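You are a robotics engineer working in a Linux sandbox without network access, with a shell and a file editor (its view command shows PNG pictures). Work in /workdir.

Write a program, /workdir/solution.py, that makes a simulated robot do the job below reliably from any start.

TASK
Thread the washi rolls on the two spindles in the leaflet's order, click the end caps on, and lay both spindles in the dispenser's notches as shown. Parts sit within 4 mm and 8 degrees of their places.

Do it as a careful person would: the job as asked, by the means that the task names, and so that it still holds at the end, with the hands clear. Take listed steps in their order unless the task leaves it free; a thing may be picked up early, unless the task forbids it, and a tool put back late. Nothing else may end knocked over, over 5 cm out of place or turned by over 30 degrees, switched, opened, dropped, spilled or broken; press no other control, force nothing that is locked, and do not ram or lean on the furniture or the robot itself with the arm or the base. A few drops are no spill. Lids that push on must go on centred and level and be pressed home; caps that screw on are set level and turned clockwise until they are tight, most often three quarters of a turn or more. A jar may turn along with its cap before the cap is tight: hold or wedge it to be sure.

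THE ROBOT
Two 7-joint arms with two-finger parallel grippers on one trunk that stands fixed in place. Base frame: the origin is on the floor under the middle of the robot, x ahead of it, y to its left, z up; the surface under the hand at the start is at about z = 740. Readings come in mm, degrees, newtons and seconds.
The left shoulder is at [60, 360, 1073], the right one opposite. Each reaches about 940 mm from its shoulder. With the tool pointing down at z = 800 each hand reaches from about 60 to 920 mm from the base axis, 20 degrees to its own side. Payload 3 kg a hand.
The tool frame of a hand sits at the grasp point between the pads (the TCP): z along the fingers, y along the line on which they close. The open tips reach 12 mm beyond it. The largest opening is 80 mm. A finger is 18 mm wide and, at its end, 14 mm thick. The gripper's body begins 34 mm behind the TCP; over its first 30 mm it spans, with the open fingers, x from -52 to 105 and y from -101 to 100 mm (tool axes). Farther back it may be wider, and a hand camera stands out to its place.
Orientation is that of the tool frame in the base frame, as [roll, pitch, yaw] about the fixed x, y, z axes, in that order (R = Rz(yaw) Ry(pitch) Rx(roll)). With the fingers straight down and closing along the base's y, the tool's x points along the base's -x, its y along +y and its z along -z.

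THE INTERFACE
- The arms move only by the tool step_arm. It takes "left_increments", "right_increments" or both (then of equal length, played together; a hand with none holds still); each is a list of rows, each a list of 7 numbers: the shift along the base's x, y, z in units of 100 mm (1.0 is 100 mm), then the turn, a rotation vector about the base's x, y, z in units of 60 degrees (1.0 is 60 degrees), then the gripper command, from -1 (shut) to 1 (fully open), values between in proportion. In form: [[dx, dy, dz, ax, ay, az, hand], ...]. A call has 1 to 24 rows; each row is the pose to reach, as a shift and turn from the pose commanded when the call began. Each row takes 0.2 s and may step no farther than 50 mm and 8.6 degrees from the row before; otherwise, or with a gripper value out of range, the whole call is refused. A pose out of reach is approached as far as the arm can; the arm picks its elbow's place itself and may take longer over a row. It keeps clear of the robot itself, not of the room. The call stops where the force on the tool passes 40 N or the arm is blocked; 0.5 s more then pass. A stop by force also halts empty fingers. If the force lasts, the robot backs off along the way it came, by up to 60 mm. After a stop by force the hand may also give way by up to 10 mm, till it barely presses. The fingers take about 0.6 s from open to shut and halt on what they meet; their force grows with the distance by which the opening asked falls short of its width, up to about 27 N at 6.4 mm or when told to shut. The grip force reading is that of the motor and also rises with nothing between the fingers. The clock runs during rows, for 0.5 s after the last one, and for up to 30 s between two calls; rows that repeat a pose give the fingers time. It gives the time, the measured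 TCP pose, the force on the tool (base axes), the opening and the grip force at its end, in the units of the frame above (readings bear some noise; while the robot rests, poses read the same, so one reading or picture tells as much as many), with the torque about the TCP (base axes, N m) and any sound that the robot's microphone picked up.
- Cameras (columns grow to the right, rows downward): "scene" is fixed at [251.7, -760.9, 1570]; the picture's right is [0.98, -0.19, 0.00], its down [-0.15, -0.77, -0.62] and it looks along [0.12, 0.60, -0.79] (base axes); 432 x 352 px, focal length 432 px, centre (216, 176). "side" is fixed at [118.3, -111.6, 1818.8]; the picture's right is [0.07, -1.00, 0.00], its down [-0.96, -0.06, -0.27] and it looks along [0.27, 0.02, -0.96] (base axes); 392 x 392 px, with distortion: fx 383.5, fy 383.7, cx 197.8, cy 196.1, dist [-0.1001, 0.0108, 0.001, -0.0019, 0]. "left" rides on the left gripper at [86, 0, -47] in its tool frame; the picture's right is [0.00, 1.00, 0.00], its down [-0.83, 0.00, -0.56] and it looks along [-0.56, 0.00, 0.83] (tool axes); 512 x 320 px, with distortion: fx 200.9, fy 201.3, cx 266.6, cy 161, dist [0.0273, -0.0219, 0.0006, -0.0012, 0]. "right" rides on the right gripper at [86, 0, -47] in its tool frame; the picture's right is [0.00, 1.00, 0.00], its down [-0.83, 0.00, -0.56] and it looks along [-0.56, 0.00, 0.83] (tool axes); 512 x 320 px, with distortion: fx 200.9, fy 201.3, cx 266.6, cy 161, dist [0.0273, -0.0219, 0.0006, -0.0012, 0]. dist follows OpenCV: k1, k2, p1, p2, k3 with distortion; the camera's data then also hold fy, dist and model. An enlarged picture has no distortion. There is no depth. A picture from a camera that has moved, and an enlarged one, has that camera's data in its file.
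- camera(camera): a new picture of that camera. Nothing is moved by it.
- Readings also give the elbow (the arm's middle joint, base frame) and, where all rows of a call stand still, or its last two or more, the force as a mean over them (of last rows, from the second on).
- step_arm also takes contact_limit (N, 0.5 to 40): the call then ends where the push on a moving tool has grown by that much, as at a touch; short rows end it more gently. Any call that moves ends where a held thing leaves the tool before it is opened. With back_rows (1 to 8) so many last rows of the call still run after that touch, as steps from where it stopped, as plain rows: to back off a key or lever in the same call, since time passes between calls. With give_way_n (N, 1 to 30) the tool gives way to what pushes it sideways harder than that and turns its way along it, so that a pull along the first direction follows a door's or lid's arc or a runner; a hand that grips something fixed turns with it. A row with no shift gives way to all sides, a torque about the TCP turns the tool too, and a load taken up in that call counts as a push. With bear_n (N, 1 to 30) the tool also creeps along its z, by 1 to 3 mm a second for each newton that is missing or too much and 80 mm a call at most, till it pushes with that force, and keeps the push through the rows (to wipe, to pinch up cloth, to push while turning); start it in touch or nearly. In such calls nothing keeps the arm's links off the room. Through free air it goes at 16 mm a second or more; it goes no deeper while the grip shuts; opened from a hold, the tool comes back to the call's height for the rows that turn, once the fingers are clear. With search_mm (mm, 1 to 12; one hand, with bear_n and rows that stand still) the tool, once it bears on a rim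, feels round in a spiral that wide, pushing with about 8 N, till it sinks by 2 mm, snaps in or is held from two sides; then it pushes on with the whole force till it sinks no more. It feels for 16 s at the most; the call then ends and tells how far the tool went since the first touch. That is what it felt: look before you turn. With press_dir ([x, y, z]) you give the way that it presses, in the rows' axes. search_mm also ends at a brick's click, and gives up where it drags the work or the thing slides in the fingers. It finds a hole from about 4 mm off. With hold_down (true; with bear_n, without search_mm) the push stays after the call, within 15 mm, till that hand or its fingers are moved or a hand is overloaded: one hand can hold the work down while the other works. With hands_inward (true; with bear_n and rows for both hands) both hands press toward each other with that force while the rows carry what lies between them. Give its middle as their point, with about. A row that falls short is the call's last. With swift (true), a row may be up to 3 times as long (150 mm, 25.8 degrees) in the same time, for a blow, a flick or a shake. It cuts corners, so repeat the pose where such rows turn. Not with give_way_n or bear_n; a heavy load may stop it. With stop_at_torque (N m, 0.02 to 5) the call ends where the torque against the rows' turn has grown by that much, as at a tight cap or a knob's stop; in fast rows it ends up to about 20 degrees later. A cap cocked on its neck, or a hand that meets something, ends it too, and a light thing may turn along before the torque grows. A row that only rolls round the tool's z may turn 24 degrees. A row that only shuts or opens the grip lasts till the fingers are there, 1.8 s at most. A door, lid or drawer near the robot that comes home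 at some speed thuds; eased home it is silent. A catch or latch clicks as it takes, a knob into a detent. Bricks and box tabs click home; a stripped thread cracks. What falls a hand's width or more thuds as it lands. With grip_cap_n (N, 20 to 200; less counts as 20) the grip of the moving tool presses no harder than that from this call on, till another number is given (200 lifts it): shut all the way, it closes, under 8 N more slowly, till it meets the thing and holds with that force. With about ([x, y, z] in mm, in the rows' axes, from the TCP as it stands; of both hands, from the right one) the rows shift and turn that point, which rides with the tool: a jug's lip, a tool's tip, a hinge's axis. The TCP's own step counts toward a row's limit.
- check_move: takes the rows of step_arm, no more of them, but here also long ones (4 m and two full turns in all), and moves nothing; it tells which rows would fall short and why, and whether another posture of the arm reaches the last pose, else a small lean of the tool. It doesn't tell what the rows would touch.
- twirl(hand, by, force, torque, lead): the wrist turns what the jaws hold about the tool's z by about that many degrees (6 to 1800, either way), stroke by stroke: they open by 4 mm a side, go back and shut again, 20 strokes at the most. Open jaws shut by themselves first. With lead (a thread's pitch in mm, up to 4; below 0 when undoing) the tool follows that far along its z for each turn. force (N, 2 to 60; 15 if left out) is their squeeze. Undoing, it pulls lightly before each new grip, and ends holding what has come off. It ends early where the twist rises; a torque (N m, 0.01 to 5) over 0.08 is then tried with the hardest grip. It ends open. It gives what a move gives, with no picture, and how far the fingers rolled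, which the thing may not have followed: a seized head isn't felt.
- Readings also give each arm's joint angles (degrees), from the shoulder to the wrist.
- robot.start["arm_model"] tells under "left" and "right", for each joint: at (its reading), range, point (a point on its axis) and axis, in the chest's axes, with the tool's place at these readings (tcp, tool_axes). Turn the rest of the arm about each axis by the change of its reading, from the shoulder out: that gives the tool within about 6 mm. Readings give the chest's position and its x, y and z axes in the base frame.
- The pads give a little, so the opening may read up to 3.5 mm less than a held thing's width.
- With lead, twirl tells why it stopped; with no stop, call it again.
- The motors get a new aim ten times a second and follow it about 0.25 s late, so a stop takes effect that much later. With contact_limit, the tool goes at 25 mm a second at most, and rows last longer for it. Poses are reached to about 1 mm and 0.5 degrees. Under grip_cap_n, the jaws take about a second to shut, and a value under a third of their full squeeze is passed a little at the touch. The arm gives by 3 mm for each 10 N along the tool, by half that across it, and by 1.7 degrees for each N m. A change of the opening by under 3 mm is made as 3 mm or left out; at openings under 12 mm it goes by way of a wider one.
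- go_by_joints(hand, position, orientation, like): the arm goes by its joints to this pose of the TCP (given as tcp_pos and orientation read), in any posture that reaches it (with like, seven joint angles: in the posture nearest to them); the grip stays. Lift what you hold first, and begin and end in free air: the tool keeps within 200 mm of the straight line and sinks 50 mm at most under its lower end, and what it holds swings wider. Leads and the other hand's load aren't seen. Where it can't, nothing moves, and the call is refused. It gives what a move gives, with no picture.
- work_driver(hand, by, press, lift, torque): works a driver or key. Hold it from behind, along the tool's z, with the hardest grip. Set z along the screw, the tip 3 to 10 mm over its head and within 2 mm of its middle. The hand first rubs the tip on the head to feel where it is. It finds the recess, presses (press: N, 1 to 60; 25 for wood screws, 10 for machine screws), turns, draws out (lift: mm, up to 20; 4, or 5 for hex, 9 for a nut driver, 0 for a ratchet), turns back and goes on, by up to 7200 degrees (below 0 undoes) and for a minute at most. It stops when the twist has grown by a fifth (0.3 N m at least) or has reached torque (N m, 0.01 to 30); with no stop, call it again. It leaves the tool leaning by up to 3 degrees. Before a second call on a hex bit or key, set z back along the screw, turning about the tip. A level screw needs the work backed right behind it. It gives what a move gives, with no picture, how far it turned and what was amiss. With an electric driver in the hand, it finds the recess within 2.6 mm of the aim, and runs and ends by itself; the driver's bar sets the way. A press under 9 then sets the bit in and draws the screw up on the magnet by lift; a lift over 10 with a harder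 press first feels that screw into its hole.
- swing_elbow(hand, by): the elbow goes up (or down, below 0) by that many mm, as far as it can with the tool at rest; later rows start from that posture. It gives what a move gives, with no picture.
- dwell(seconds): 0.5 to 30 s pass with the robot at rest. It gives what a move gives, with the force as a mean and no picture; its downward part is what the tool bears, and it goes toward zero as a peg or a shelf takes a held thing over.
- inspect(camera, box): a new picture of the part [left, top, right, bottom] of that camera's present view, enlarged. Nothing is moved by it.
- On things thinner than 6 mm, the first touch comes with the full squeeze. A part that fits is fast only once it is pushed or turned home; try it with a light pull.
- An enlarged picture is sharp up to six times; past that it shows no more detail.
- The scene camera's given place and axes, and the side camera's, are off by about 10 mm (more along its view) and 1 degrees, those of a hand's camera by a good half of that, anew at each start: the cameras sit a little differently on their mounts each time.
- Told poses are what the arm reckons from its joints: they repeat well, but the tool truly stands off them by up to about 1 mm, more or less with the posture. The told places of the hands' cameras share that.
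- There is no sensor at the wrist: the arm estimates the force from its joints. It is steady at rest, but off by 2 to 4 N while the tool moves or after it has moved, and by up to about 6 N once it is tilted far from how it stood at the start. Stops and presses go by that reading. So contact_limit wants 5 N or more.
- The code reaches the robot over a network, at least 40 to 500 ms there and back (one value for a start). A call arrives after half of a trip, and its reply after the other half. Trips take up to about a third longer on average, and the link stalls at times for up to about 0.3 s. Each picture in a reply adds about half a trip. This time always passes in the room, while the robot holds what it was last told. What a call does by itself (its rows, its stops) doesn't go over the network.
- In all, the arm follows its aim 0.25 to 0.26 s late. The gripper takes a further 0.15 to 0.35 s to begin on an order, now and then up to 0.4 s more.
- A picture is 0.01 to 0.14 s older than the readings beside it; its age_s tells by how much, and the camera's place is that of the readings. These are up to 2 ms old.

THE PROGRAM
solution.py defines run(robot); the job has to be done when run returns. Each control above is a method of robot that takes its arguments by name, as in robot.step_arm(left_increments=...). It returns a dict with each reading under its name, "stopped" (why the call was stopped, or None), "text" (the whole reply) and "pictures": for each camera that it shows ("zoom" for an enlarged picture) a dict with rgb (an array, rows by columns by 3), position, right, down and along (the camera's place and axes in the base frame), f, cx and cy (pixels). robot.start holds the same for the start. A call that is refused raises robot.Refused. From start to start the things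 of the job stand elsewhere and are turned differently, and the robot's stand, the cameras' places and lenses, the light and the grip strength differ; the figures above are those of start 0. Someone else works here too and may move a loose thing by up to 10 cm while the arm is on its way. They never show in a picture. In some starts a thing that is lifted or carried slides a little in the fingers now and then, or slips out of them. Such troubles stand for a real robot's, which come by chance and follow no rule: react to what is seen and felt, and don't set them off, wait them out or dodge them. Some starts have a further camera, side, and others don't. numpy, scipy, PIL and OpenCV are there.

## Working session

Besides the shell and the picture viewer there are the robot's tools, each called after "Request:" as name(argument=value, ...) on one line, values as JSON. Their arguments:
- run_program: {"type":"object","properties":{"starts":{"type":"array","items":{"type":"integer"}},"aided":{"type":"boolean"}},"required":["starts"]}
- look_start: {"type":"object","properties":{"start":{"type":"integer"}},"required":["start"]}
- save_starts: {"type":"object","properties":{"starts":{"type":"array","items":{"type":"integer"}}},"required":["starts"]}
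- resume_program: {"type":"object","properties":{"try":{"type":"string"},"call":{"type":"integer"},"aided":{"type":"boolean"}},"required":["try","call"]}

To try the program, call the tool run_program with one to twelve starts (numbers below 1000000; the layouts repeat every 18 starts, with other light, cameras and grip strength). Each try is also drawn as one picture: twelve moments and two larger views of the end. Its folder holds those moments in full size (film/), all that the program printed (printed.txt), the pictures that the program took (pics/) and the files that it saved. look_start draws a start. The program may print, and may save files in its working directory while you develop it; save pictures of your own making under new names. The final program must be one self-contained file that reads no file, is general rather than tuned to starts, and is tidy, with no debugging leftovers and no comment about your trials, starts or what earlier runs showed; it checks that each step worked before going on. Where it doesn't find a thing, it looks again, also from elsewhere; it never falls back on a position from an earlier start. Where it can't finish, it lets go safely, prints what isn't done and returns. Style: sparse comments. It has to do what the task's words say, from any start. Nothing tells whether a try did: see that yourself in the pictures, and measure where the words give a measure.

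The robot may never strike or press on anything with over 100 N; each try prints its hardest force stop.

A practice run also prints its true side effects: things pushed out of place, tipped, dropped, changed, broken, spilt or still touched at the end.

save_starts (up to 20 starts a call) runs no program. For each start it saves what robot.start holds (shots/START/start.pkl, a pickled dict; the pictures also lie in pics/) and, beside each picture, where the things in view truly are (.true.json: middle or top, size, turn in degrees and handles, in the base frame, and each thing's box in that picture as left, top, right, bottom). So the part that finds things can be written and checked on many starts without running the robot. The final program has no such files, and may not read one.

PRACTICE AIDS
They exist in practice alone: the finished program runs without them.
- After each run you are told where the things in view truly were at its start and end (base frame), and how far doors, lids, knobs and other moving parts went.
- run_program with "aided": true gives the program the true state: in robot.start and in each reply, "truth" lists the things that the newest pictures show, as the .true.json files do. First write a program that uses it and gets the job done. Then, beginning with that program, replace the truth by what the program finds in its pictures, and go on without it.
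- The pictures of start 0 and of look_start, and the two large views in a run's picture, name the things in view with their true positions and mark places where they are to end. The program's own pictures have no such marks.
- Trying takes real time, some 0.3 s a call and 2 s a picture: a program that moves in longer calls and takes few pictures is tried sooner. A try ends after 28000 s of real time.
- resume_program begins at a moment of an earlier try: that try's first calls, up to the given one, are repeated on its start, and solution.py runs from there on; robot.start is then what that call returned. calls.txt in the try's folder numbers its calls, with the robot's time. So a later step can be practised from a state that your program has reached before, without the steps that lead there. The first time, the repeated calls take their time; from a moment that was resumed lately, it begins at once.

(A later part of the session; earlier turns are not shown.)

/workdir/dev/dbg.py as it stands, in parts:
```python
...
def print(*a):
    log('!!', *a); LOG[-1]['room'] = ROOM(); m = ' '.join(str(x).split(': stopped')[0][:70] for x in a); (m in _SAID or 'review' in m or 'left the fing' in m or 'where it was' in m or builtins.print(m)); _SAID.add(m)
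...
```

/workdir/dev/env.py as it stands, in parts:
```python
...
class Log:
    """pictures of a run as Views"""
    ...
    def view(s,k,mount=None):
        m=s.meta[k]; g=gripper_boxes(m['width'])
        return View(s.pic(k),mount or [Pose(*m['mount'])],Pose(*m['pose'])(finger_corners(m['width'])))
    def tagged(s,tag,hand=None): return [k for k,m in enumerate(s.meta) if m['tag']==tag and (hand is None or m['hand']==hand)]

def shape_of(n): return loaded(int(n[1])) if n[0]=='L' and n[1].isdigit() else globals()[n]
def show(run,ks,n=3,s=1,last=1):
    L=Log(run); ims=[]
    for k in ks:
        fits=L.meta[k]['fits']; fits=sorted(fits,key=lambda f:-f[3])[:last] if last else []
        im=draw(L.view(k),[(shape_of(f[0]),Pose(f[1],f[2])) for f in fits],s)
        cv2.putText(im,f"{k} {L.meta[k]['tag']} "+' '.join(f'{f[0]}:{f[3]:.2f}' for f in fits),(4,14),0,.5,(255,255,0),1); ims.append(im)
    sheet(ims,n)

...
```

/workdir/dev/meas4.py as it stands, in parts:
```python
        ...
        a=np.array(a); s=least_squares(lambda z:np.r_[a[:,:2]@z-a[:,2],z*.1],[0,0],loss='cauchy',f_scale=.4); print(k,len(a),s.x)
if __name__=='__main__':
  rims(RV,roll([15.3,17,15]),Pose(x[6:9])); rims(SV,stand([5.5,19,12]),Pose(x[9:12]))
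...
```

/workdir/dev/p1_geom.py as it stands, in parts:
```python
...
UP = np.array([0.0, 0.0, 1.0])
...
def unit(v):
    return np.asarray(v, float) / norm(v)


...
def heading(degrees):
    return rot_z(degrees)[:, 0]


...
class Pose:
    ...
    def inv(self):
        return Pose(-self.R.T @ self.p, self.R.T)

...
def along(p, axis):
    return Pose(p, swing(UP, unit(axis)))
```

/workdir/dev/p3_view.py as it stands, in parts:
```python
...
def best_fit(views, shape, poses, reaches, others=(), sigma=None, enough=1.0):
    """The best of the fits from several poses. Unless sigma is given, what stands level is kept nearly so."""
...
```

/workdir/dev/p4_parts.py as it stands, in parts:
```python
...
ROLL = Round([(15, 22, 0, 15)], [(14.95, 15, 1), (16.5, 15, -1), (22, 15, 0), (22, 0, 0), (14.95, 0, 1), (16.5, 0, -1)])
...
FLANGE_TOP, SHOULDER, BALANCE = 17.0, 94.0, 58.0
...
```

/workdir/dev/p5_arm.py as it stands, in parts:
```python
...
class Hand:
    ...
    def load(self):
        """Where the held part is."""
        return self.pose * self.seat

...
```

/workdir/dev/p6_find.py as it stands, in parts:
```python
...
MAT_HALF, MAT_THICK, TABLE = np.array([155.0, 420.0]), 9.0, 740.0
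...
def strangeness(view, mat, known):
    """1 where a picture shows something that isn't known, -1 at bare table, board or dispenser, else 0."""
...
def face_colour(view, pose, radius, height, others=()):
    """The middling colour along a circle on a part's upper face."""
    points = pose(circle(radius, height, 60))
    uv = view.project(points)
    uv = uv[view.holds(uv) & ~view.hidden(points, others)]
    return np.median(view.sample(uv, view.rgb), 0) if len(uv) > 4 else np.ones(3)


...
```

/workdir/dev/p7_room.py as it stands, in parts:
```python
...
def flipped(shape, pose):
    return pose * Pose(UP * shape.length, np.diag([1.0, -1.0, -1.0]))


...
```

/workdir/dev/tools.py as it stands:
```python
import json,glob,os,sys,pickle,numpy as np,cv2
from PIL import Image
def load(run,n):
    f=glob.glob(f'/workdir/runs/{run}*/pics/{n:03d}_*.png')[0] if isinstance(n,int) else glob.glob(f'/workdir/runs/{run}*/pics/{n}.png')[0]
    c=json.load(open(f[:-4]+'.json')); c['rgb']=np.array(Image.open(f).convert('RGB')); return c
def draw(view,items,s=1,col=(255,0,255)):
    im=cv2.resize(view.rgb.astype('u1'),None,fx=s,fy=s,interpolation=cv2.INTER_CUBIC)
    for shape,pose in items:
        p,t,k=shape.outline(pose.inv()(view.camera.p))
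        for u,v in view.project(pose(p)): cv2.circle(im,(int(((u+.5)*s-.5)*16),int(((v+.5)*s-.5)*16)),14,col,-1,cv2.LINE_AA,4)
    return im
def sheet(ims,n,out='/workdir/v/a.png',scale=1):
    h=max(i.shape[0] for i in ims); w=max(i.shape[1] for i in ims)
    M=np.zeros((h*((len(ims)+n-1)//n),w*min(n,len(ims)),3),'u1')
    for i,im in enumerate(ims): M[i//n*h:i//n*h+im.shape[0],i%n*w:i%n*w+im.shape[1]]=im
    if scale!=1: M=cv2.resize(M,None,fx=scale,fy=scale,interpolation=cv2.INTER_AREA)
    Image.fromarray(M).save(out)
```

```bash
cd /workdir/dev; D=$(ls -d ../runs/015*5044); n=957; awk -v a=760 -v b=1075 'NR>=a && NR<=b' $D/log.txt | grep -v 'fit recover\|fit check_goals\|^   #' | cut -c1-200 | head -70; grep -n 'left the f' $D/log.txt | cut -c1-100
```

```text
      fallen L6 views9 mid[ 730.9 -294.7  774.4] ax[-40.2  35.6  19.9] merit 0.82
      fit identify pic229 ROLL [ 678.7 -267.   748.6] ax[-0.   0.  57.3] d[-1.   0.1 -0. ] s=0.05
      fit identify pic229 SOCKET [ 681.7 -268.2  748.7] ax[-0.  -0.  57.3] d[ 2.1 -1.1  0.1] s=0.16
      fallen L6 views10 mid[ 729.1 -295.1  774.7] ax[-34.2  40.4  21.9] merit 0.80
      fallen L6 views11 mid[ 732.1 -298.1  771.4] ax[ 44.8 -32.4 -15. ] merit 0.73
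      fit identify pic236 ROLL [ 685.2 -265.4  748.7] ax[-0.1  0.2 57.3] d[ 1.1 -1.4  0.1] s=0.07
      fit identify pic236 SOCKET [ 685.8 -264.4  748.7] ax[ 0.   0.1 57.3] d[ 1.8 -0.5  0. ] s=0.07
      fallen L6 views12 mid[ 734.  -299.2  771.8] ax[ 38.1 -37.1 -21.4] merit 0.76
      fallen L6 views13 mid[ 734.1 -299.6  771.7] ax[ 37.7 -37.9 -20.6] merit 0.77
      fit identify pic243 ROLL [ 686.8 -265.2  748.6] ax[-0.  -0.  57.3] d[-0.3  0.2 -0. ] s=0.07
      fit identify pic243 SOCKET [ 688.7 -265.8  748.6] ax[ 0.1 -0.1 57.3] d[ 1.5 -0.4  0. ] s=0.09
      fallen L6 views14 mid[ 734.2 -299.1  772.2] ax[ 37.6 -37.3 -22. ] merit 0.79
      fallen L6 views15 mid[ 733.8 -296.   773. ] ax[ 38.3 -38.5 -18.2] merit 0.71
      fallen L6 views16 mid[ 733.3 -298.2  771.7] ax[ 35.5 -40.2 -20.3] merit 0.69
      fallen L6 views17 mid[ 734.4 -295.4  767.5] ax[ 37.2 -40.2 -17. ] merit 0.65
      fallen L6 views18 mid[ 734.5 -298.   773.4] ax[ 36.5 -40.5 -17.6] merit 0.66
      fallen L6 views19 mid[ 732.9 -291.1  768.5] ax[-37.8  42.6   6.1] merit 0.63
      fallen L6 views20 mid[ 726.7 -294.3  771.3] ax[-41.1  36.2  16.7] merit 0.58
!! not found: spindle
      fallen L6 views3 mid[ 729.5 -295.8  779.1] ax[ 38.3 -12.9 -40.6] merit 0.95
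      fallen L6 views4 mid[ 726.4 -295.6  768.4] ax[ 47.2 -29.7 -13.1] merit 0.79
      fallen L6 views5 mid[ 727.6 -293.2  764.5] ax[-47.5  26.5  18.1] merit 0.79
      fallen L6 views6 mid[ 727.9 -291.2  765.7] ax[-34.2  45.7   4.8] merit 0.80
      fit identify pic279 ROLL [ 487.  -382.8  739.7] ax[-0.1 -0.1 57.3] d[-2.   1.6  0. ] s=0.05
      fit identify pic279 SOCKET [ 488.6 -385.2  739.6] ax[-0.   0.  57.3] d[-0.4 -0.8 -0. ] s=0.04
      fallen L6 views7 mid[ 728.1 -287.6  767.8] ax[-39.9  41.1  -0.8] merit 0.81
      fallen L6 views8 mid[ 724.4 -293.7  766.9] ax[-44.8  35.2   6.6] merit 0.81
> lay spindle
  < move spindle cost 0.9 right side 149 pitch -0 cpu0.0
> take spindle
      fit measure pic286 L6 [ 769.8 -322.2  768.8] ax[-48.8  29.9  -0.4] d[ 0.3 -0.9 -0.4] s=0.77
      fit measure pic287 L6 [ 769.1 -321.8  769.1] ax[-48.8  30.   -0.5] d[-0.7  0.4  0.3] s=0.71
      fit measure_load pic288 L6 [ 835.8 -108.5  906.8] ax[-57.3  -0.2  -1.3] d[-0.4  1.4  1.4] s=0.71
      fit measure pic289 DISPENSER [777.7 -66.5 748.1] ax[-0.4  0.2 57.3] d[-0.5 -0.1 -0.9] s=0.80
      fit measure_load pic290 L6 [ 836.  -109.9  855.8] ax[-57.3  -0.1  -0.6] d[ 0.5 -1.1  0.2] s=0.69
      fit measure pic291 DISPENSER [777.5 -66.2 748.1] ax[-0.5  0.  57.3] d[-0.2  0.2 -0.1] s=0.74
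      fit measure_load pic292 L6 [ 835.7 -109.4  818. ] ax[-57.3  -0.1  -0.3] d[ 0.6 -0.6  0.3] s=0.74
> release right
      fit measure pic293 DISPENSER [777.6 -67.1 747.5] ax[-0.4  0.1 57.3] d[ 0.  -0.9 -0.6] s=0.80
      fit confirm pic294 L6 [ 835.8 -110.2  817.6] ax[-57.3  -0.5  -0.3] d[ 0.4 -0.7 -0.1] s=0.82
> lay spindle
      fit confirm pic295 L6 [835.  -29.6 793.3] ax[-57.3  -0.5  -0.1] d[ 0.2 -0.  -0.1] s=0.82
179:!! the spindle left the fingers
484:!! the black roll left the fingers
685:!! the spindle left the fingers
```

```bash
cd /workdir/dev; D=$(ls -d ../runs/015*5044); sed -n 672,760p $D/log.txt | cut -c1-170 | grep -v 'fit check_goals'; python3 - <<'E'
from env import *
L=Log('015_start5044')
ks=L.tagged('recover'); print(ks)
show('015_start5044',ks[:4]+ks[-2:],3)
E
```

```text
   #489 r t752 [686.2, -273.8, 790.8] [180, -46, -29] Fz-2.0 w54.0 J[33, 40, -25, 112, -101, 16, -35]  
   #490 r t754 [685.9, -273.9, 896.8] [180, -46, -29] Fz2.1 w54.0 J[33, 25, -26, 120, -87, 18, -56]  
  < move spindle cost 0.9 right side 150 pitch -0 cpu0.0
> take spindle
   #491 r t759 [712.6, -289.0, 895.6] [180, -4, 165] Fz-0.1 w58.1 J[25, 34, -22, 98, 17, 54, 10]  
   #492 r t760 [715.8, -291.8, 894.2] [180, 0, 150] Fz0.2 w58.1 J[28, 33, -24, 101, 18, 48, 24]  
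      fit measure pic202 L6 [ 762.3 -317.4  769.3] ax[-49.5  28.9  -0.5] d[-0.4  0.7  0. ] s=0.77
   #495 r t766 [715.7, -289.8, 794.2] [180, 0, 150] Fz-0.4 w58.1 J[25, 44, -20, 100, 22, 39, 22]  
      fit measure pic203 L6 [ 762.  -317.   769.8] ax[-49.5  28.8  -0.5] d[-0.3  0.4  0.5] s=0.76
   #497 r t768 [715.2, -289.4, 771.7] [180, 0, 150] Fz1.8 w58.1 J[24, 46, -19, 99, 22, 37, 22]  
   #498 r t770 [715.2, -289.3, 771.9] [180, 0, 150] Fz1.6 w43.5 J[24, 46, -19, 99, 22, 37, 22]  
   #499 r t772 [714.8, -289.4, 792.0] [180, 0, 150] Fz-0.1 w43.5 J[24, 44, -20, 100, 22, 39, 22]  
   #500 r t773 [714.3, -289.3, 886.2] [180, 0, 150] Fz0.2 w14.9 J[28, 34, -25, 102, 18, 47, 24] stopped in row 5 (right hand): the held thing left the tool 
!! the spindle left the fingers
   #501 r t775 [714.2, -289.3, 886.2] [180, 0, 150] Fz0.7 w25.1 J[28, 34, -25, 102, 18, 47, 24]  
   #502 r t776 [714.1, -289.3, 894.5] [180, 0, 150] Fz-1.0 w25.1 J[29, 33, -25, 102, 18, 48, 25]  
   #503 r t778 [722.9, -241.3, 989.0] [-180, -20, 180] Fz-0.8 w25.1 J[20, 42, -17, 66, 13, 92, 3]  
   #505 r t781 [728.0, -371.4, 982.5] [-180, -30, -180] Fz1.0 w25.1 J[7, 53, -18, 48, 11, 109, -6]  
   #507 r t784 [776.2, -381.5, 986.2] [180, -10, -135] Fz2.0 w25.1 J[10, 41, -16, 71, 3, 76, -47]  
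      fallen L6 views3 mid[ 729.1 -296.5  778.8] ax[ 38.2 -13.9 -40.4] merit 0.95
   #509 r t787 [734.0, -286.0, 898.6] [180, -10, -120] Fz-0.1 w25.1 J[17, 37, -11, 89, -1, 59, -51]  
   #511 r t791 [746.9, -302.0, 897.7] [180, -10, 130] Fz-0.2 w25.1 J[21, 41, -24, 85, 26, 64, 38]  
      fit recover pic208 L6 [ 690.6 -281.2  819. ] ax[ 36.8 -15.7 -41.1] d[ 0.5  1.1 -1. ] s=0.26
      fit recover pic208 L6 [ 764.9 -312.9  735.8] ax[-36.5  15.7  41.3] d[-3.2 -2.3 -1.7] s=0.25
      fit recover pic208 L6 [ 727.4 -297.3  719.9] ax[ 0.8  0.5 57.3] d[-1.8 -0.8 -0.4] s=0.21
      fit recover pic208 L6 [ 695.6 -283.9  816.7] ax[ 35.3 -14.3 -42.8] d[0.7 0.1 1.6] s=0.25
      fit recover pic208 L6 [ 763.4 -312.8  741. ] ax[-38.1  16.5  39.5] d[-0.1 -3.8 -1.5] s=0.20
      fit recover pic208 L6 [ 728.3 -296.6  728.1] ax[ 0.5  0.3 57.3] d[-0.9 -0.1  0.8] s=0.19
      fit recover pic208 L6 [ 685.  -279.2  823.9] ax[ 37.1 -15.6 -40.8] d[-0.5  1.4 -1.1] s=0.19
      fit recover pic208 L6 [ 769.5 -314.6  731.8] ax[-37.1  15.6  40.8] d[-3.3 -2.2 -0.8] s=0.23
      fit recover pic208 L6 [ 727.4 -297.6  714.1] ax[ 0.5  1.  57.3] d[-1.7 -1.1  0.8] s=0.23
   #513 r t794 [624.8, -304.3, 982.6] [180, -30, 135] Fz1.5 w25.1 J[18, 22, -22, 101, 27, 82, 31]  
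      fallen L6 views4 mid[ 721.3 -291.1  772.2] ax[-46.9  18.9  27. ] merit 0.79
   #515 r t798 [712.6, -274.3, 898.8] [-180, -10, -118] Fz0.4 w25.1 J[17, 33, -10, 95, -2, 57, -50]  
   #517 r t802 [726.8, -291.7, 898.4] [-180, -10, 131] Fz1.4 w25.1 J[22, 37, -22, 91, 24, 61, 38]  
      fit recover pic211 L6 [ 770.2 -313.   744.6] ax[-47.4  19.4  25.6] d[ 1.  -2.6 -0. ] s=0.26
      fit recover pic211 L6 [ 672.2 -270.4  796.2] ax[ 47.6 -21.8 -23.2] d[-1.2  1.5 -3.5] s=0.31
      fit recover pic211 L6 [ 724.2 -299.   712.6] ax[-1.6  4.2 57.1] d[ 3.  -7.9 -1.1] s=0.25
      fit recover pic211 L6 [ 769.  -313.3  747.7] ax[-48.3  21.1  22.5] d[ 5.6 -5.2 -0.3] s=0.26
      fit recover pic211 L6 [ 679.1 -273.8  791.2] ax[ 47.1 -20.4 -25.5] d[-0.   0.3 -5.2] s=0.26
      fit recover pic211 L6 [ 720.7 -293.3  717.8] ax[ 0.2  0.7 57.3] d[-0.6 -2.2 -2.9] s=0.25
      fit recover pic211 L6 [ 773.2 -315.7  740.5] ax[-46.7  20.8  25.9] d[-1.7 -3.1 -0.9] s=0.24
      fit recover pic211 L6 [ 668.  -267.6  799.3] ax[ 46.6 -22.2 -24.9] d[ 0.3  1.9 -3.7] s=0.23
      fit recover pic211 L6 [ 720.2 -295.3  704.3] ax[ 0.3  2.2 57.3] d[-1.  -4.2 -2.4] s=0.24
   #519 r t805 [790.8, -156.8, 978.4] [-180, 0, 130] Fz-0.1 w25.1 J[29, 47, -23, 64, 17, 72, 58]  
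      fallen L6 views5 mid[ 726.6 -296.5  769. ] ax[ 46.7 -30.7 -12.6] merit 0.80
   #521 r t810 [731.5, -290.8, 898.8] [180, -10, -120] Fz-0.5 w25.1 J[16, 36, -10, 91, -1, 58, -51]  
   #523 r t814 [745.8, -302.2, 898.3] [-180, -10, 130] Fz1.6 w25.1 J[20, 41, -23, 85, 25, 64, 39]  
      fit recover pic214 L6 [ 677.3 -264.4  774.7] ax[ 48.  -30.   -8.9] d[-1.6  0.7 -7.1] s=0.33
      fit recover pic214 L6 [ 774.2 -324.8  751.1] ax[-47.   28.8  15.8] d[-0.1  3.  -5. ] s=0.29
      fit recover pic214 L6 [ 727.4 -296.6  709.8] ax[-0.2  0.1 57.3] d[ 0.9 -0.1 -0.7] s=0.28
      fit recover pic214 L6 [ 684.2 -271.1  779.2] ax[ 48.1 -28.3 -13.1] d[-0.4 -2.2 -1.1] s=0.26
      fit recover pic214 L6 [ 770.  -323.1  763.4] ax[-48.3  30.4   4.8] d[1.5 0.9 5.7] s=0.35
      fit recover pic214 L6 [ 728.7 -297.   715.2] ax[-1.4  0.5 57.3] d[ 2.1 -0.6 -2.3] s=0.29
      fit recover pic214 L6 [ 673.1 -261.7  775.8] ax[ 47.8 -30.7  -7.3] d[-0.1 -0.3 -7.6] s=0.36
      fit recover pic214 L6 [ 782.3 -331.5  756.3] ax[-47.7  30.2   9.7] d[2.3 0.1 1.8] s=0.26
      fit recover pic214 L6 [ 727.1 -296.   703.9] ax[-0.4 -0.3 57.3] d[0.5 0.5 0.5] s=0.26
   #525 r t817 [748.2, -129.7, 987.3] [-180, -10, -180] Fz-1.1 w25.1 J[25, 45, -13, 61, 12, 83, 12]  
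      fallen L6 views6 mid[ 727.8 -297.2  770.1] ax[ 47.  -27.9 -17.2] merit 0.81
   #527 r t821 [733.4, -290.8, 898.5] [180, -10, -120] Fz1.1 w25.1 J[17, 37, -11, 90, 0, 59, -52]  
   #529 r t825 [746.4, -303.6, 898.1] [-180, -10, 130] Fz-0.1 w25.1 J[21, 41, -23, 85, 26, 64, 38]  
      fit recover pic217 L6 [ 679.5 -266.8  786.3] ax[ 46.3 -28.5 -18.1] d[-0.4  2.  -1.4] s=0.26
      fit recover pic217 L6 [ 774. -325.  750.] ax[-46.5  28.7  17.4] d[-1.8  0.7 -2.6] s=0.29
      fit recover pic217 L6 [ 727.6 -296.8  712.9] ax[-0.   0.2 57.3] d[-0.2  0.4  1.3] s=0.25
      fit recover pic217 L6 [ 685.6 -271.3  780.2] ax[ 47.4 -28.6 -14.7] d[ 0.   0.8 -5.4] s=0.23
      fit recover pic217 L6 [ 769.  -324.4  753. ] ax[-45.5  30.4  17.1] d[-1.1 -2.  -1.7] s=0.27
      fit recover pic217 L6 [ 727.6 -296.1  717.7] ax[-0.3 -0.8 57.3] d[-0.2  1.2 -0.9] s=0.25
      fit recover pic217 L6 [ 674.  -263.8  786.4] ax[ 47.3 -28.7 -14.8] d[-0.1  1.5 -3.4] s=0.29
      fit recover pic217 L6 [ 783.4 -329.9  750. ] ax[-47.5  28.4  14.6] d[ 1.9 -0.8 -0.5] s=0.29
      fit recover pic217 L6 [ 729.2 -297.7  703.7] ax[-1.2  0.7 57.3] d[ 1.4 -0.5 -0.9] s=0.28
   #531 r t828 [709.0, -480.2, 983.4] [180, -30, 160] Fz0.6 w25.1 J[-1, 50, -20, 54, 17, 107, 2]  
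      fit identify pic219 ROLL [ 487.7 -381.9  739.7] ax[ 0.1 -0.1 57.3] d[-1.3  1.   0. ] s=0.05
      fallen L6 views7 mid[ 730.8 -296.5  765.7] ax[ 43.2 -37.6   0.6] merit 0.81
   #534 r t832 [735.6, -293.3, 898.7] [180, -10, -120] Fz1.4 w25.1 J[15, 37, -10, 89, -1, 59, -51]  
   #536 r t836 [748.4, -304.2, 898.1] [180, -10, 130] Fz0.1 w25.1 J[20, 41, -22, 85, 25, 64, 39]  
      fit recover pic221 L6 [ 682.6 -264.5  761. ] ax[ 47.3 -32.    5. ] d[-4.1 -6.4 -4.1] s=0.34
      fit recover pic221 L6 [ 778.  -331.9  769.5] ax[-45.6  34.4  -5.1] d[3.  3.  3.2] s=0.28
      fit recover pic221 L6 [ 725.9 -297.5  706.1] ax[ 2.6  0.7 57.2] d[-4.9 -0.9 -1.1] s=0.29
      fit recover pic221 L6 [ 690.3 -264.9  762.1] ax[ 45.  -35.5   0.3] d[-1.6 -2.1 -3. ] s=0.19
      fit recover pic221 L6 [ 767.9 -328.3  765.9] ax[-44.   36.6  -2.7] d[-1.8  2.1 -0.3] s=0.27
      fit recover pic221 L6 [ 727.2 -297.1  713.7] ax[ 1.7  0.1 57.3] d[-3.6 -0.6 -0.5] s=0.26
      fit recover pic221 L6 [ 680.9 -256.5  763.3] ax[ 44.9 -35.4  -3.5] d[-0.5 -3.  -1.7] s=0.27
      fit recover pic221 L6 [ 783.8 -336.3  771. ] ax[-45.5  34.2  -6.2] d[3.5 3.2 4.6] s=0.20
      fit recover pic221 L6 [ 724.  -296.4  698.6] ax[ 5.1 -0.9 57.1] d[-6.8  0.2 -1.6] s=0.34
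   #538 r t841 [703.0, -108.6, 986.6] [-180, -10, -125] Fz-0.6 w25.1 J[28, 35, -8, 78, 0, 74, -33]  
      fallen L6 views8 mid[ 731.3 -296.4  768.5] ax[ 46.2 -33.   -7.9] merit 0.81
   #540 r t845 [736.7, -290.8, 898.5] [180, -10, -120] Fz0.4 w25.1 J[17, 37, -11, 89, 0, 59, -52]  
   #542 r t849 [749.3, -303.3, 899.0] [-180, -10, 130] Fz-0.5 w25.1 J[21, 42, -24, 84, 26, 65, 39]  
      fit recover pic224 L6 [ 679.  -265.7  771.2] ax[ 48.7 -30.2  -1.4] d[-5.2 -3.  -5.4] s=0.40
[207, 208, 210, 211, 213, 214, 216, 217, 220, 221, 223, 224, 226, 227, 230, 231, 233, 234, 237, 238, 240, 241, 244, 245, 247, 248, 250, 251, 253, 254, 256, 257, 259, 260, 262, 263, 267, 268, 270, 271, 273, 274, 276, 277, 280, 281, 283, 284]
```

View /workdir/v/a.png

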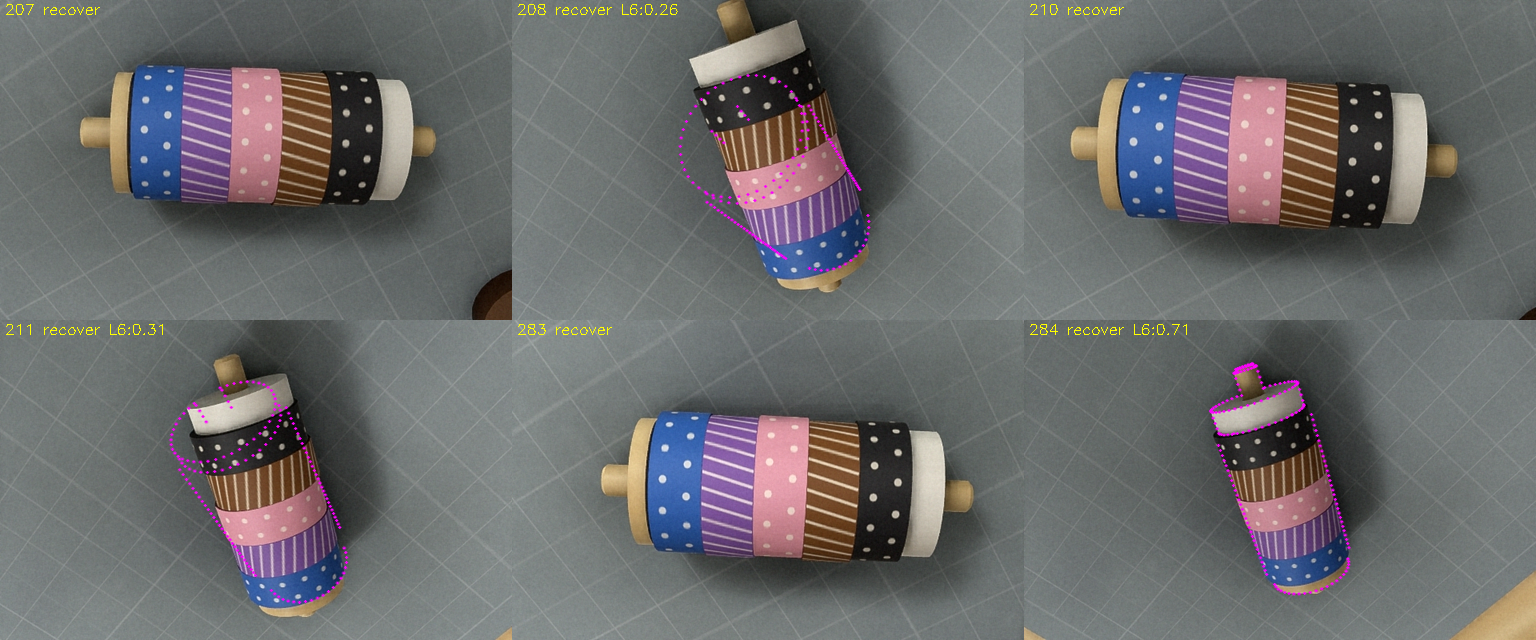

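```bash
cd /workdir/dev; cat > t_rec.py <<'E'
from env import *
import time
cases=[]
for d in sorted(glob.glob('/workdir/runs/01[0-5]*')):
    try: L=Log(d.split('/')[-1]+'')
    except Exception as e: continue
    if L.dir!=d: 
        L.dir=d
        try: L.meta=pickle.load(open(d+'/views.pkl','rb'))
        except: continue
        L.files=[f for f in sorted(glob.glob(d+'/pics/*.png'),key=lambda f:int(os.path.basename(f).split('_')[0])) if not os.path.basename(f).startswith('000')]
    for k,m in enumerate(L.meta):
        for f in m.get('fallen',[])[:1]:
            if f[3]<0.15: continue
            z=[j for j in (k+1,k+2) if j<len(L.meta) and L.meta[j]['tag']=='recover']
            if not z or 'fallen' in L.meta[k+1] and len(z)>1: continue
            best=max([x[3] for x in L.meta[z[-1]]['fits'] if x[0]==f[0]] or [0])
            cases.append((d.split('/')[-1],k,z,f,best))
pickle.dump(cases,open('rec.pkl','wb'))
import collections
print(len(cases)); 
for c in cases: print(c[0],c[1],c[3][0],len(c[3][4]),f'{c[3][3]:.2f} {c[4]:.2f}',end=' | ')
E
python3 t_rec.py; nproc
```

```text
90
010_start3 58 ROLL 3 0.72 0.16 | 010_start3 62 ROLL 4 0.64 0.06 | 010_start3 66 ROLL 5 0.67 0.08 | 010_start3 70 ROLL 6 0.54 0.00 | 010_start3 77 ROLL 3 0.74 0.60 | 010_start3 87 SPINDLE 3 0.99 0.77 | 010_start4 88 SPINDLE 3 0.44 0.23 | 010_start4 133 SPINDLE 3 1.00 0.75 | 010_start5 52 SPINDLE 3 1.00 0.79 | 010_start6 65 SPINDLE 3 1.00 0.83 | 011_start5 66 SPINDLE 3 0.68 0.15 | 011_start5 70 SPINDLE 4 0.72 0.23 | 011_start5 74 SPINDLE 5 0.62 0.24 | 011_start5 78 SPINDLE 6 0.52 0.63 | 012_start14 135 ROLL 3 0.60 0.27 | 012_start14 138 ROLL 4 0.43 0.35 | 012_start14 141 ROLL 5 0.44 0.39 | 012_start14 144 ROLL 6 0.43 0.49 | 012_start14 151 ROLL 3 0.73 0.37 | 012_start14 153 ROLL 4 0.67 0.35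 | 012_start14 155 ROLL 5 0.55 0.54 | 013_start0 207 L6 3 0.99 0.23 | 013_start0 210 L6 4 0.99 0.26 | 013_start0 213 L6 5 0.98 0.35 | 013_start0 216 L6 6 0.96 0.47 | 013_start0 238 L6 3 0.96 0.27 | 013_start0 241 L6 4 0.93 0.23 | 013_start0 244 L6 5 0.85 0.25 | 013_start0 247 L6 6 0.87 0.28 | 013_start0 251 L6 7 0.87 0.52 | 013_start1 187 L6 3 1.00 0.24 | 013_start1 190 L6 4 1.00 0.24 | 013_start1 194 L6 5 1.00 0.35 | 013_start1 197 L6 6 0.99 0.73 | 013_start13 92 ROLL 3 0.89 0.88 | 013_start16 188 L6 3 1.00 0.26 | 013_start16 191 L6 4 1.00 0.28 | 013_start16 194 L6 5 0.98 0.34 | 013_start16 198 L6 6 0.96 0.42 | 013_start16 201 L6 7 0.95 0.80 | 013_start16 220 L6 3 0.99 0.23 | 013_start16 223 L6 4 0.94 0.24 | 013_start16 226 L6 5 0.92 0.25 | 013_start16 229 L6 6 0.93 0.25 | 013_start16 232 L6 7 0.92 0.26 | 013_start16 235 L6 8 0.91 0.27 | 013_start16 238 L6 9 0.90 0.31 | 013_start16 242 L6 10 0.90 0.70 | 013_start2 79 SPINDLE 3 1.00 0.86 | 013_start2 113 ROLL 3 0.98 0.90 | 013_start7 218 L6 3 0.98 0.27 | 013_start7 222 L6 4 0.98 0.70 | 013_start7 240 L6 3 0.98 0.28 | 013_start7 243 L6 4 0.96 0.23 | 013_start7 246 L6 5 0.96 0.23 | 013_start7 249 L6 6 0.88 0.27 | 013_start7 253 L6 7 0.89 0.27 | 013_start7 257 L6 8 0.89 0.31 | 013_start7 260 L6 9 0.89 0.24 | 013_start7 263 L6 10 0.88 0.34 | 013_start7 268 L6 11 0.87 0.59 | 014_start0 66 SPINDLE 3 1.00 0.44 | 014_start0 69 SPINDLE 4 1.00 0.50 | 014_start6 60 SPINDLE 3 0.93 0.14 | 014_start6 63 SPINDLE 4 0.93 0.85 | 014_start9 60 SPINDLE 3 1.00 0.75 | 015_start5044 206 L6 3 0.95 0.26 | 015_start5044 209 L6 4 0.79 0.31 | 015_start5044 212 L6 5 0.80 0.36 | 015_start5044 215 L6 6 0.81 0.29 | 015_start5044 219 L6 7 0.81 0.34 | 015_start5044 222 L6 8 0.81 0.40 | 015_start5044 225 L6 9 0.82 0.24 | 015_start5044 229 L6 10 0.80 0.26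 | 015_start5044 232 L6 11 0.73 0.30 | 015_start5044 236 L6 12 0.76 0.25 | 015_start5044 239 L6 13 0.77 0.23 | 015_start5044 243 L6 14 0.79 0.22 | 015_start5044 246 L6 15 0.71 0.23 | 015_start5044 249 L6 16 0.69 0.26 | 015_start5044 252 L6 17 0.65 0.23 | 015_start5044 255 L6 18 0.66 0.26 | 015_start5044 258 L6 19 0.63 0.25 | 015_start5044 261 L6 20 0.58 0.28 | 015_start5044 266 L6 3 0.95 0.25 | 015_start5044 269 L6 4 0.79 0.35 | 015_start5044 272 L6 5 0.79 0.32 | 015_start5044 275 L6 6 0.80 0.27 | 015_start5044 279 L6 7 0.81 0.22 | 015_start5044 282 L6 8 0.81 0.71 | 2
```

```bash
cd /workdir/dev; cat > t_rec2.py <<'E'
from env import *
cases=pickle.load(open('rec.pkl','rb'))
_L={}
def load(c):
    run,k,z,f,best=c
    if run not in _L:
        L=Log.__new__(Log); L.dir='/workdir/runs/'+run; L.meta=pickle.load(open(L.dir+'/views.pkl','rb'))
        L.files=[x for x in sorted(glob.glob(L.dir+'/pics/*.png'),key=lambda f:int(os.path.basename(f).split('_')[0])) if not os.path.basename(x).startswith('000')]
        _L[run]=L
    L=_L[run]; room=f[5]; mat=Pose(*room['mat'])
    others=[(shape_of(sh),Pose(*p)) for n,sh,p,l in room['parts'] if p]
    return shape_of(f[0]),Pose(f[1],f[2]),[L.view(j) for j in f[4]],[L.view(j) for j in z],mat,others
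if __name__=='__main__':
    ims=[]
    for c in [c for c in cases if c[3][0]=='L6' and len(c[3][4])==3][:6]:
        shape,guess,views,zooms,mat,others=load(c)
        for v in zooms[:1]:
            ims.append(draw(v,[(shape,guess)])); F=strangeness(v,mat,others); ims.append(np.repeat(((F+1)*127).astype('u1')[...,None],3,2))
    sheet(ims,4,scale=0.7)
E
python3 t_rec2.py
```

```text
(no output)
```

View /workdir/v/a.png

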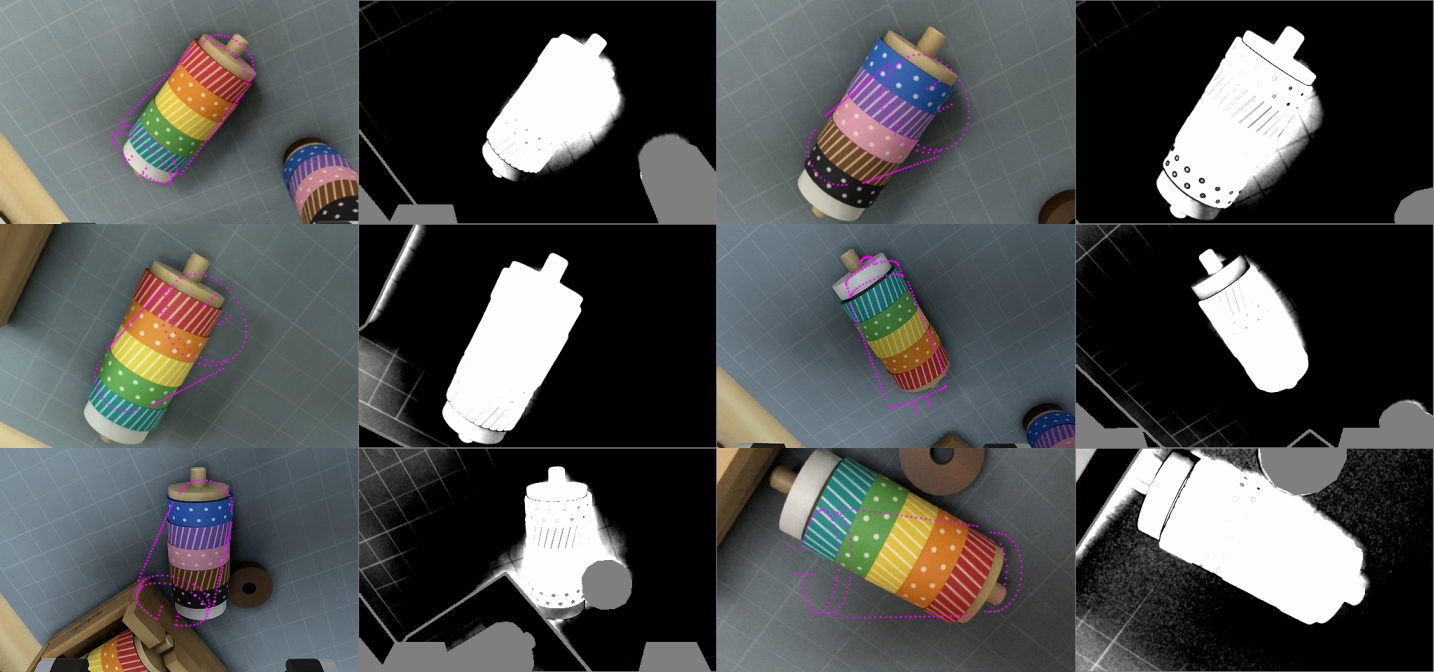

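```bash
cd /workdir/dev; cat > t_rec3.py <<'E'
from t_rec2 import *
import time
def ff(views, fields, shape, places, body):
    merit, random = functools.partial(covered, views, fields), np.random.default_rng(len(views))
    body = body - shape.middle
    middles = places[np.argsort(-merit(places[None])[0])[:200].repeat(10)]
    turns = Rotation.from_quat(random.normal(size=(len(middles), 4)))
    for spread in np.geomspace(10, 0.7, 12):
        middles = middles + random.normal(0, spread, middles.shape)
        turns = Rotation.from_rotvec(random.normal(0, spread / shape.size, middles.shape)) * turns
        points = body @ turns.inv().as_matrix()
        middles[:, 2] = np.maximum(middles[:, 2], TABLE + 5 - points[..., 2].min(1))
        scores = merit(middles[:, None] + points).mean(1)
        best = np.argsort(-scores)[:200].repeat(10)
        middles, turns = middles[best], turns[best]
    axis = turns[0].apply(UP)
    return along(middles[0] - axis * shape.length / 2, axis), scores.max()
def whiteness(views,shape,pose):
    return sum(face_colour(v,pose,20.3,SHOULDER+4,[(shape,pose)]).min() for v in views)
sel=[c for c in cases if c[3][0]=='L6' and len(c[3][4])<=4] if sys.argv[1]=='L6' else [c for c in cases if c[3][0]==sys.argv[1]]
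for c in sel:
    shape,guess,views,zooms,mat,others=load(c); t=time.time()
    fields=[strangeness(v,mat,others) for v in zooms]
    out=[]
    for mode in ('zoom','both'):
        V=zooms if mode=='zoom' else zooms+views
        F=fields if mode=='zoom' else fields+[strangeness(v,mat,others) for v in views]
        places=guess(shape.middle)+np.random.default_rng(0).normal(0,12,(300,3))
        g,m=ff(V,F,shape,places,np.vstack([shape.filling[:30],shape.skin[::2]]))
        axes=[g.axis,-g.axis,UP]
        if shape is ROLL: axes = [g.axis, UP, *(unit(heading(a) + rise * UP) for rise in (2.2, 0.7, 0) for a in range(0, 360, 60))]
        starts=[along(g(shape.middle)+a*(z-shape.length/2),a) for z in (0,7,-7) for a in axes]
        pose,score=best_fit(zooms,shape,starts,(10,6,4,2,1,0.8),others,(8,8,8,15,15,15),0.7)
        out.append(f'{mode} m{m:.2f} el{np.degrees(np.arcsin(g.axis[2])):4.0f} s{score:.2f}')
        if c[3][0]=='L6': out[-1]+=f' w{whiteness(zooms,shape,pose):4.0f}/{whiteness(zooms,shape,flipped(shape,pose)):4.0f}'
    print(c[0],c[1],f'old {c[4]:.2f} |',' | '.join(out),f'{time.time()-t:.0f}s',flush=True)
E
python3 t_rec3.py L6 > /tmp/a.txt & python3 t_rec3.py SPINDLE; python3 t_rec3.py ROLL; wait; cat /tmp/a.txt
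```

```text
010_start3 87 old 0.77 | zoom m0.90 el  -4 s0.77 | both m0.91 el  -5 s0.77 1s
010_start4 88 old 0.23 | zoom m0.09 el -73 s0.35 | both m0.00 el -26 s0.12 3s
010_start4 133 old 0.75 | zoom m0.96 el  -2 s0.75 | both m0.95 el  -1 s0.74 1s
010_start5 52 old 0.79 | zoom m0.87 el  -9 s0.78 | both m0.91 el -10 s0.78 1s
010_start6 65 old 0.83 | zoom m0.98 el  -7 s0.83 | both m0.96 el  -5 s0.83 1s
011_start5 66 old 0.15 | zoom m0.69 el  73 s0.17 | both m0.58 el  76 s0.15 2s
011_start5 70 old 0.23 | zoom m0.69 el  74 s0.19 | both m0.56 el  75 s0.17 2s
011_start5 74 old 0.24 | zoom m0.68 el  73 s0.18 | both m0.54 el  75 s0.21 2s
011_start5 78 old 0.63 | zoom m0.68 el  72 s0.20 | both m0.49 el  74 s0.17 3s
013_start2 79 old 0.86 | zoom m0.95 el  -4 s0.86 | both m0.92 el  -6 s0.86 1s
014_start0 66 old 0.44 | zoom m0.97 el  -5 s0.44 | both m0.94 el  -4 s0.45 2s
014_start0 69 old 0.50 | zoom m0.98 el  -5 s0.50 | both m0.95 el  -4 s0.50 2s
014_start6 60 old 0.14 | zoom m0.83 el -26 s0.38 | both m0.83 el  -5 s0.85 2s
014_start6 63 old 0.85 | zoom m0.93 el  -5 s0.85 | both m0.82 el  -5 s0.85 1s
014_start9 60 old 0.75 | zoom m0.94 el  -5 s0.75 | both m0.94 el  -3 s0.75 1s
010_start3 58 old 0.16 | zoom m0.89 el -16 s0.82 | both m0.75 el  20 s0.82 1s
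010_start3 62 old 0.06 | zoom m0.45 el -17 s0.33 | both m0.13 el  11 s0.38 6s
010_start3 66 old 0.08 | zoom m0.43 el  21 s0.40 | both m0.11 el  -2 s0.26 5s
010_start3 70 old 0.00 | zoom m0.00 el  82 s0.54 | both m0.00 el  70 s0.56 3s
010_start3 77 old 0.60 | zoom m0.89 el -79 s0.84 | both m0.75 el -79 s0.84 1s
012_start14 135 old 0.27 | zoom m0.51 el -22 s0.33 | both m0.20 el  22 s0.37 5s
012_start14 138 old 0.35 | zoom m0.96 el  24 s0.35 | both m0.31 el -24 s0.33 5s
012_start14 141 old 0.39 | zoom m0.97 el  25 s0.41 | both m0.26 el  25 s0.42 6s
012_start14 144 old 0.49 | zoom m1.00 el  28 s0.18 | both m0.24 el  23 s0.36 6s
012_start14 151 old 0.37 | zoom m0.00 el  82 s0.45 | both m0.00 el  16 s0.56 3s
012_start14 153 old 0.35 | zoom m0.00 el  82 s0.44 | both m0.00 el -21 s0.56 3s
012_start14 155 old 0.54 | zoom m0.00 el  82 s0.44 | both m0.00 el -50 s0.56 3s
013_start13 92 old 0.88 | zoom m0.84 el -15 s0.89 | both m0.79 el  15 s0.89 1s
013_start2 113 old 0.90 | zoom m0.95 el  -3 s0.90 | both m0.91 el  -6 s0.90 1s
013_start0 207 old 0.23 | zoom m0.85 el -47 s0.28 w 107/ 126 | both m0.74 el -59 s0.22 w 135/ 191 2s
013_start0 210 old 0.26 | zoom m0.86 el  -8 s0.67 w 315/ 101 | both m0.73 el -52 s0.23 w 161/  36 2s
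013_start0 238 old 0.27 | zoom m0.72 el -71 s0.16 w 172/ 107 | both m0.72 el -65 s0.24 w 176/  82 2s
013_start0 241 old 0.23 | zoom m0.80 el -51 s0.24 w  79/ 196 | both m0.68 el -62 s0.24 w 154/ 169 2s
013_start1 187 old 0.24 | zoom m0.90 el  -4 s0.69 w 313/ 108 | both m0.83 el -45 s0.27 w 163/ 138 2s
013_start1 190 old 0.24 | zoom m0.91 el  -4 s0.70 w 309/ 109 | both m0.84 el -45 s0.26 w  92/ 126 2s
013_start16 188 old 0.26 | zoom m0.86 el -56 s0.29 w  92/  52 | both m0.85 el   0 s0.79 w 281/  83 1s
013_start16 191 old 0.28 | zoom m0.86 el -55 s0.28 w  91/  55 | both m0.78 el  -8 s0.78 w 292/  78 2s
013_start16 220 old 0.23 | zoom m0.87 el -46 s0.25 w  70/  43 | both m0.71 el -57 s0.23 w 115/  92 2s
013_start16 223 old 0.24 | zoom m0.86 el -48 s0.30 w 106/  77 | both m0.77 el   3 s0.69 w 247/  51 3s
013_start7 218 old 0.27 | zoom m0.99 el   1 s0.72 w 308/  57 | both m0.83 el   0 s0.72 w 302/  55 1s
013_start7 222 old 0.70 | zoom m0.95 el   0 s0.69 w 256/  62 | both m0.80 el   0 s0.69 w 257/  63 3s
013_start7 240 old 0.28 | zoom m0.85 el   1 s0.65 w 241/  50 | both m0.75 el -77 s0.22 w 124/  42 2s
013_start7 243 old 0.23 | zoom m0.82 el -23 s0.20 w  77/  95 | both m0.74 el -58 s0.25 w 119/  37 3s
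015_start5044 206 old 0.26 | zoom m0.85 el  -1 s0.65 w 298/  90 | both m0.71 el -68 s0.24 w 169/  39 2s
015_start5044 209 old 0.31 | zoom m0.78 el -42 s0.29 w 169/ 135 | both m0.65 el -68 s0.24 w 187/  50 3s
015_start5044 266 old 0.25 | zoom m0.82 el   1 s0.67 w 289/  82 | both m0.72 el -63 s0.22 w 160/  40 2s
015_start5044 269 old 0.35 | zoom m0.72 el -55 s0.23 w 124/  90 | both m0.62 el -67 s0.24 w 169/  41 3s
```

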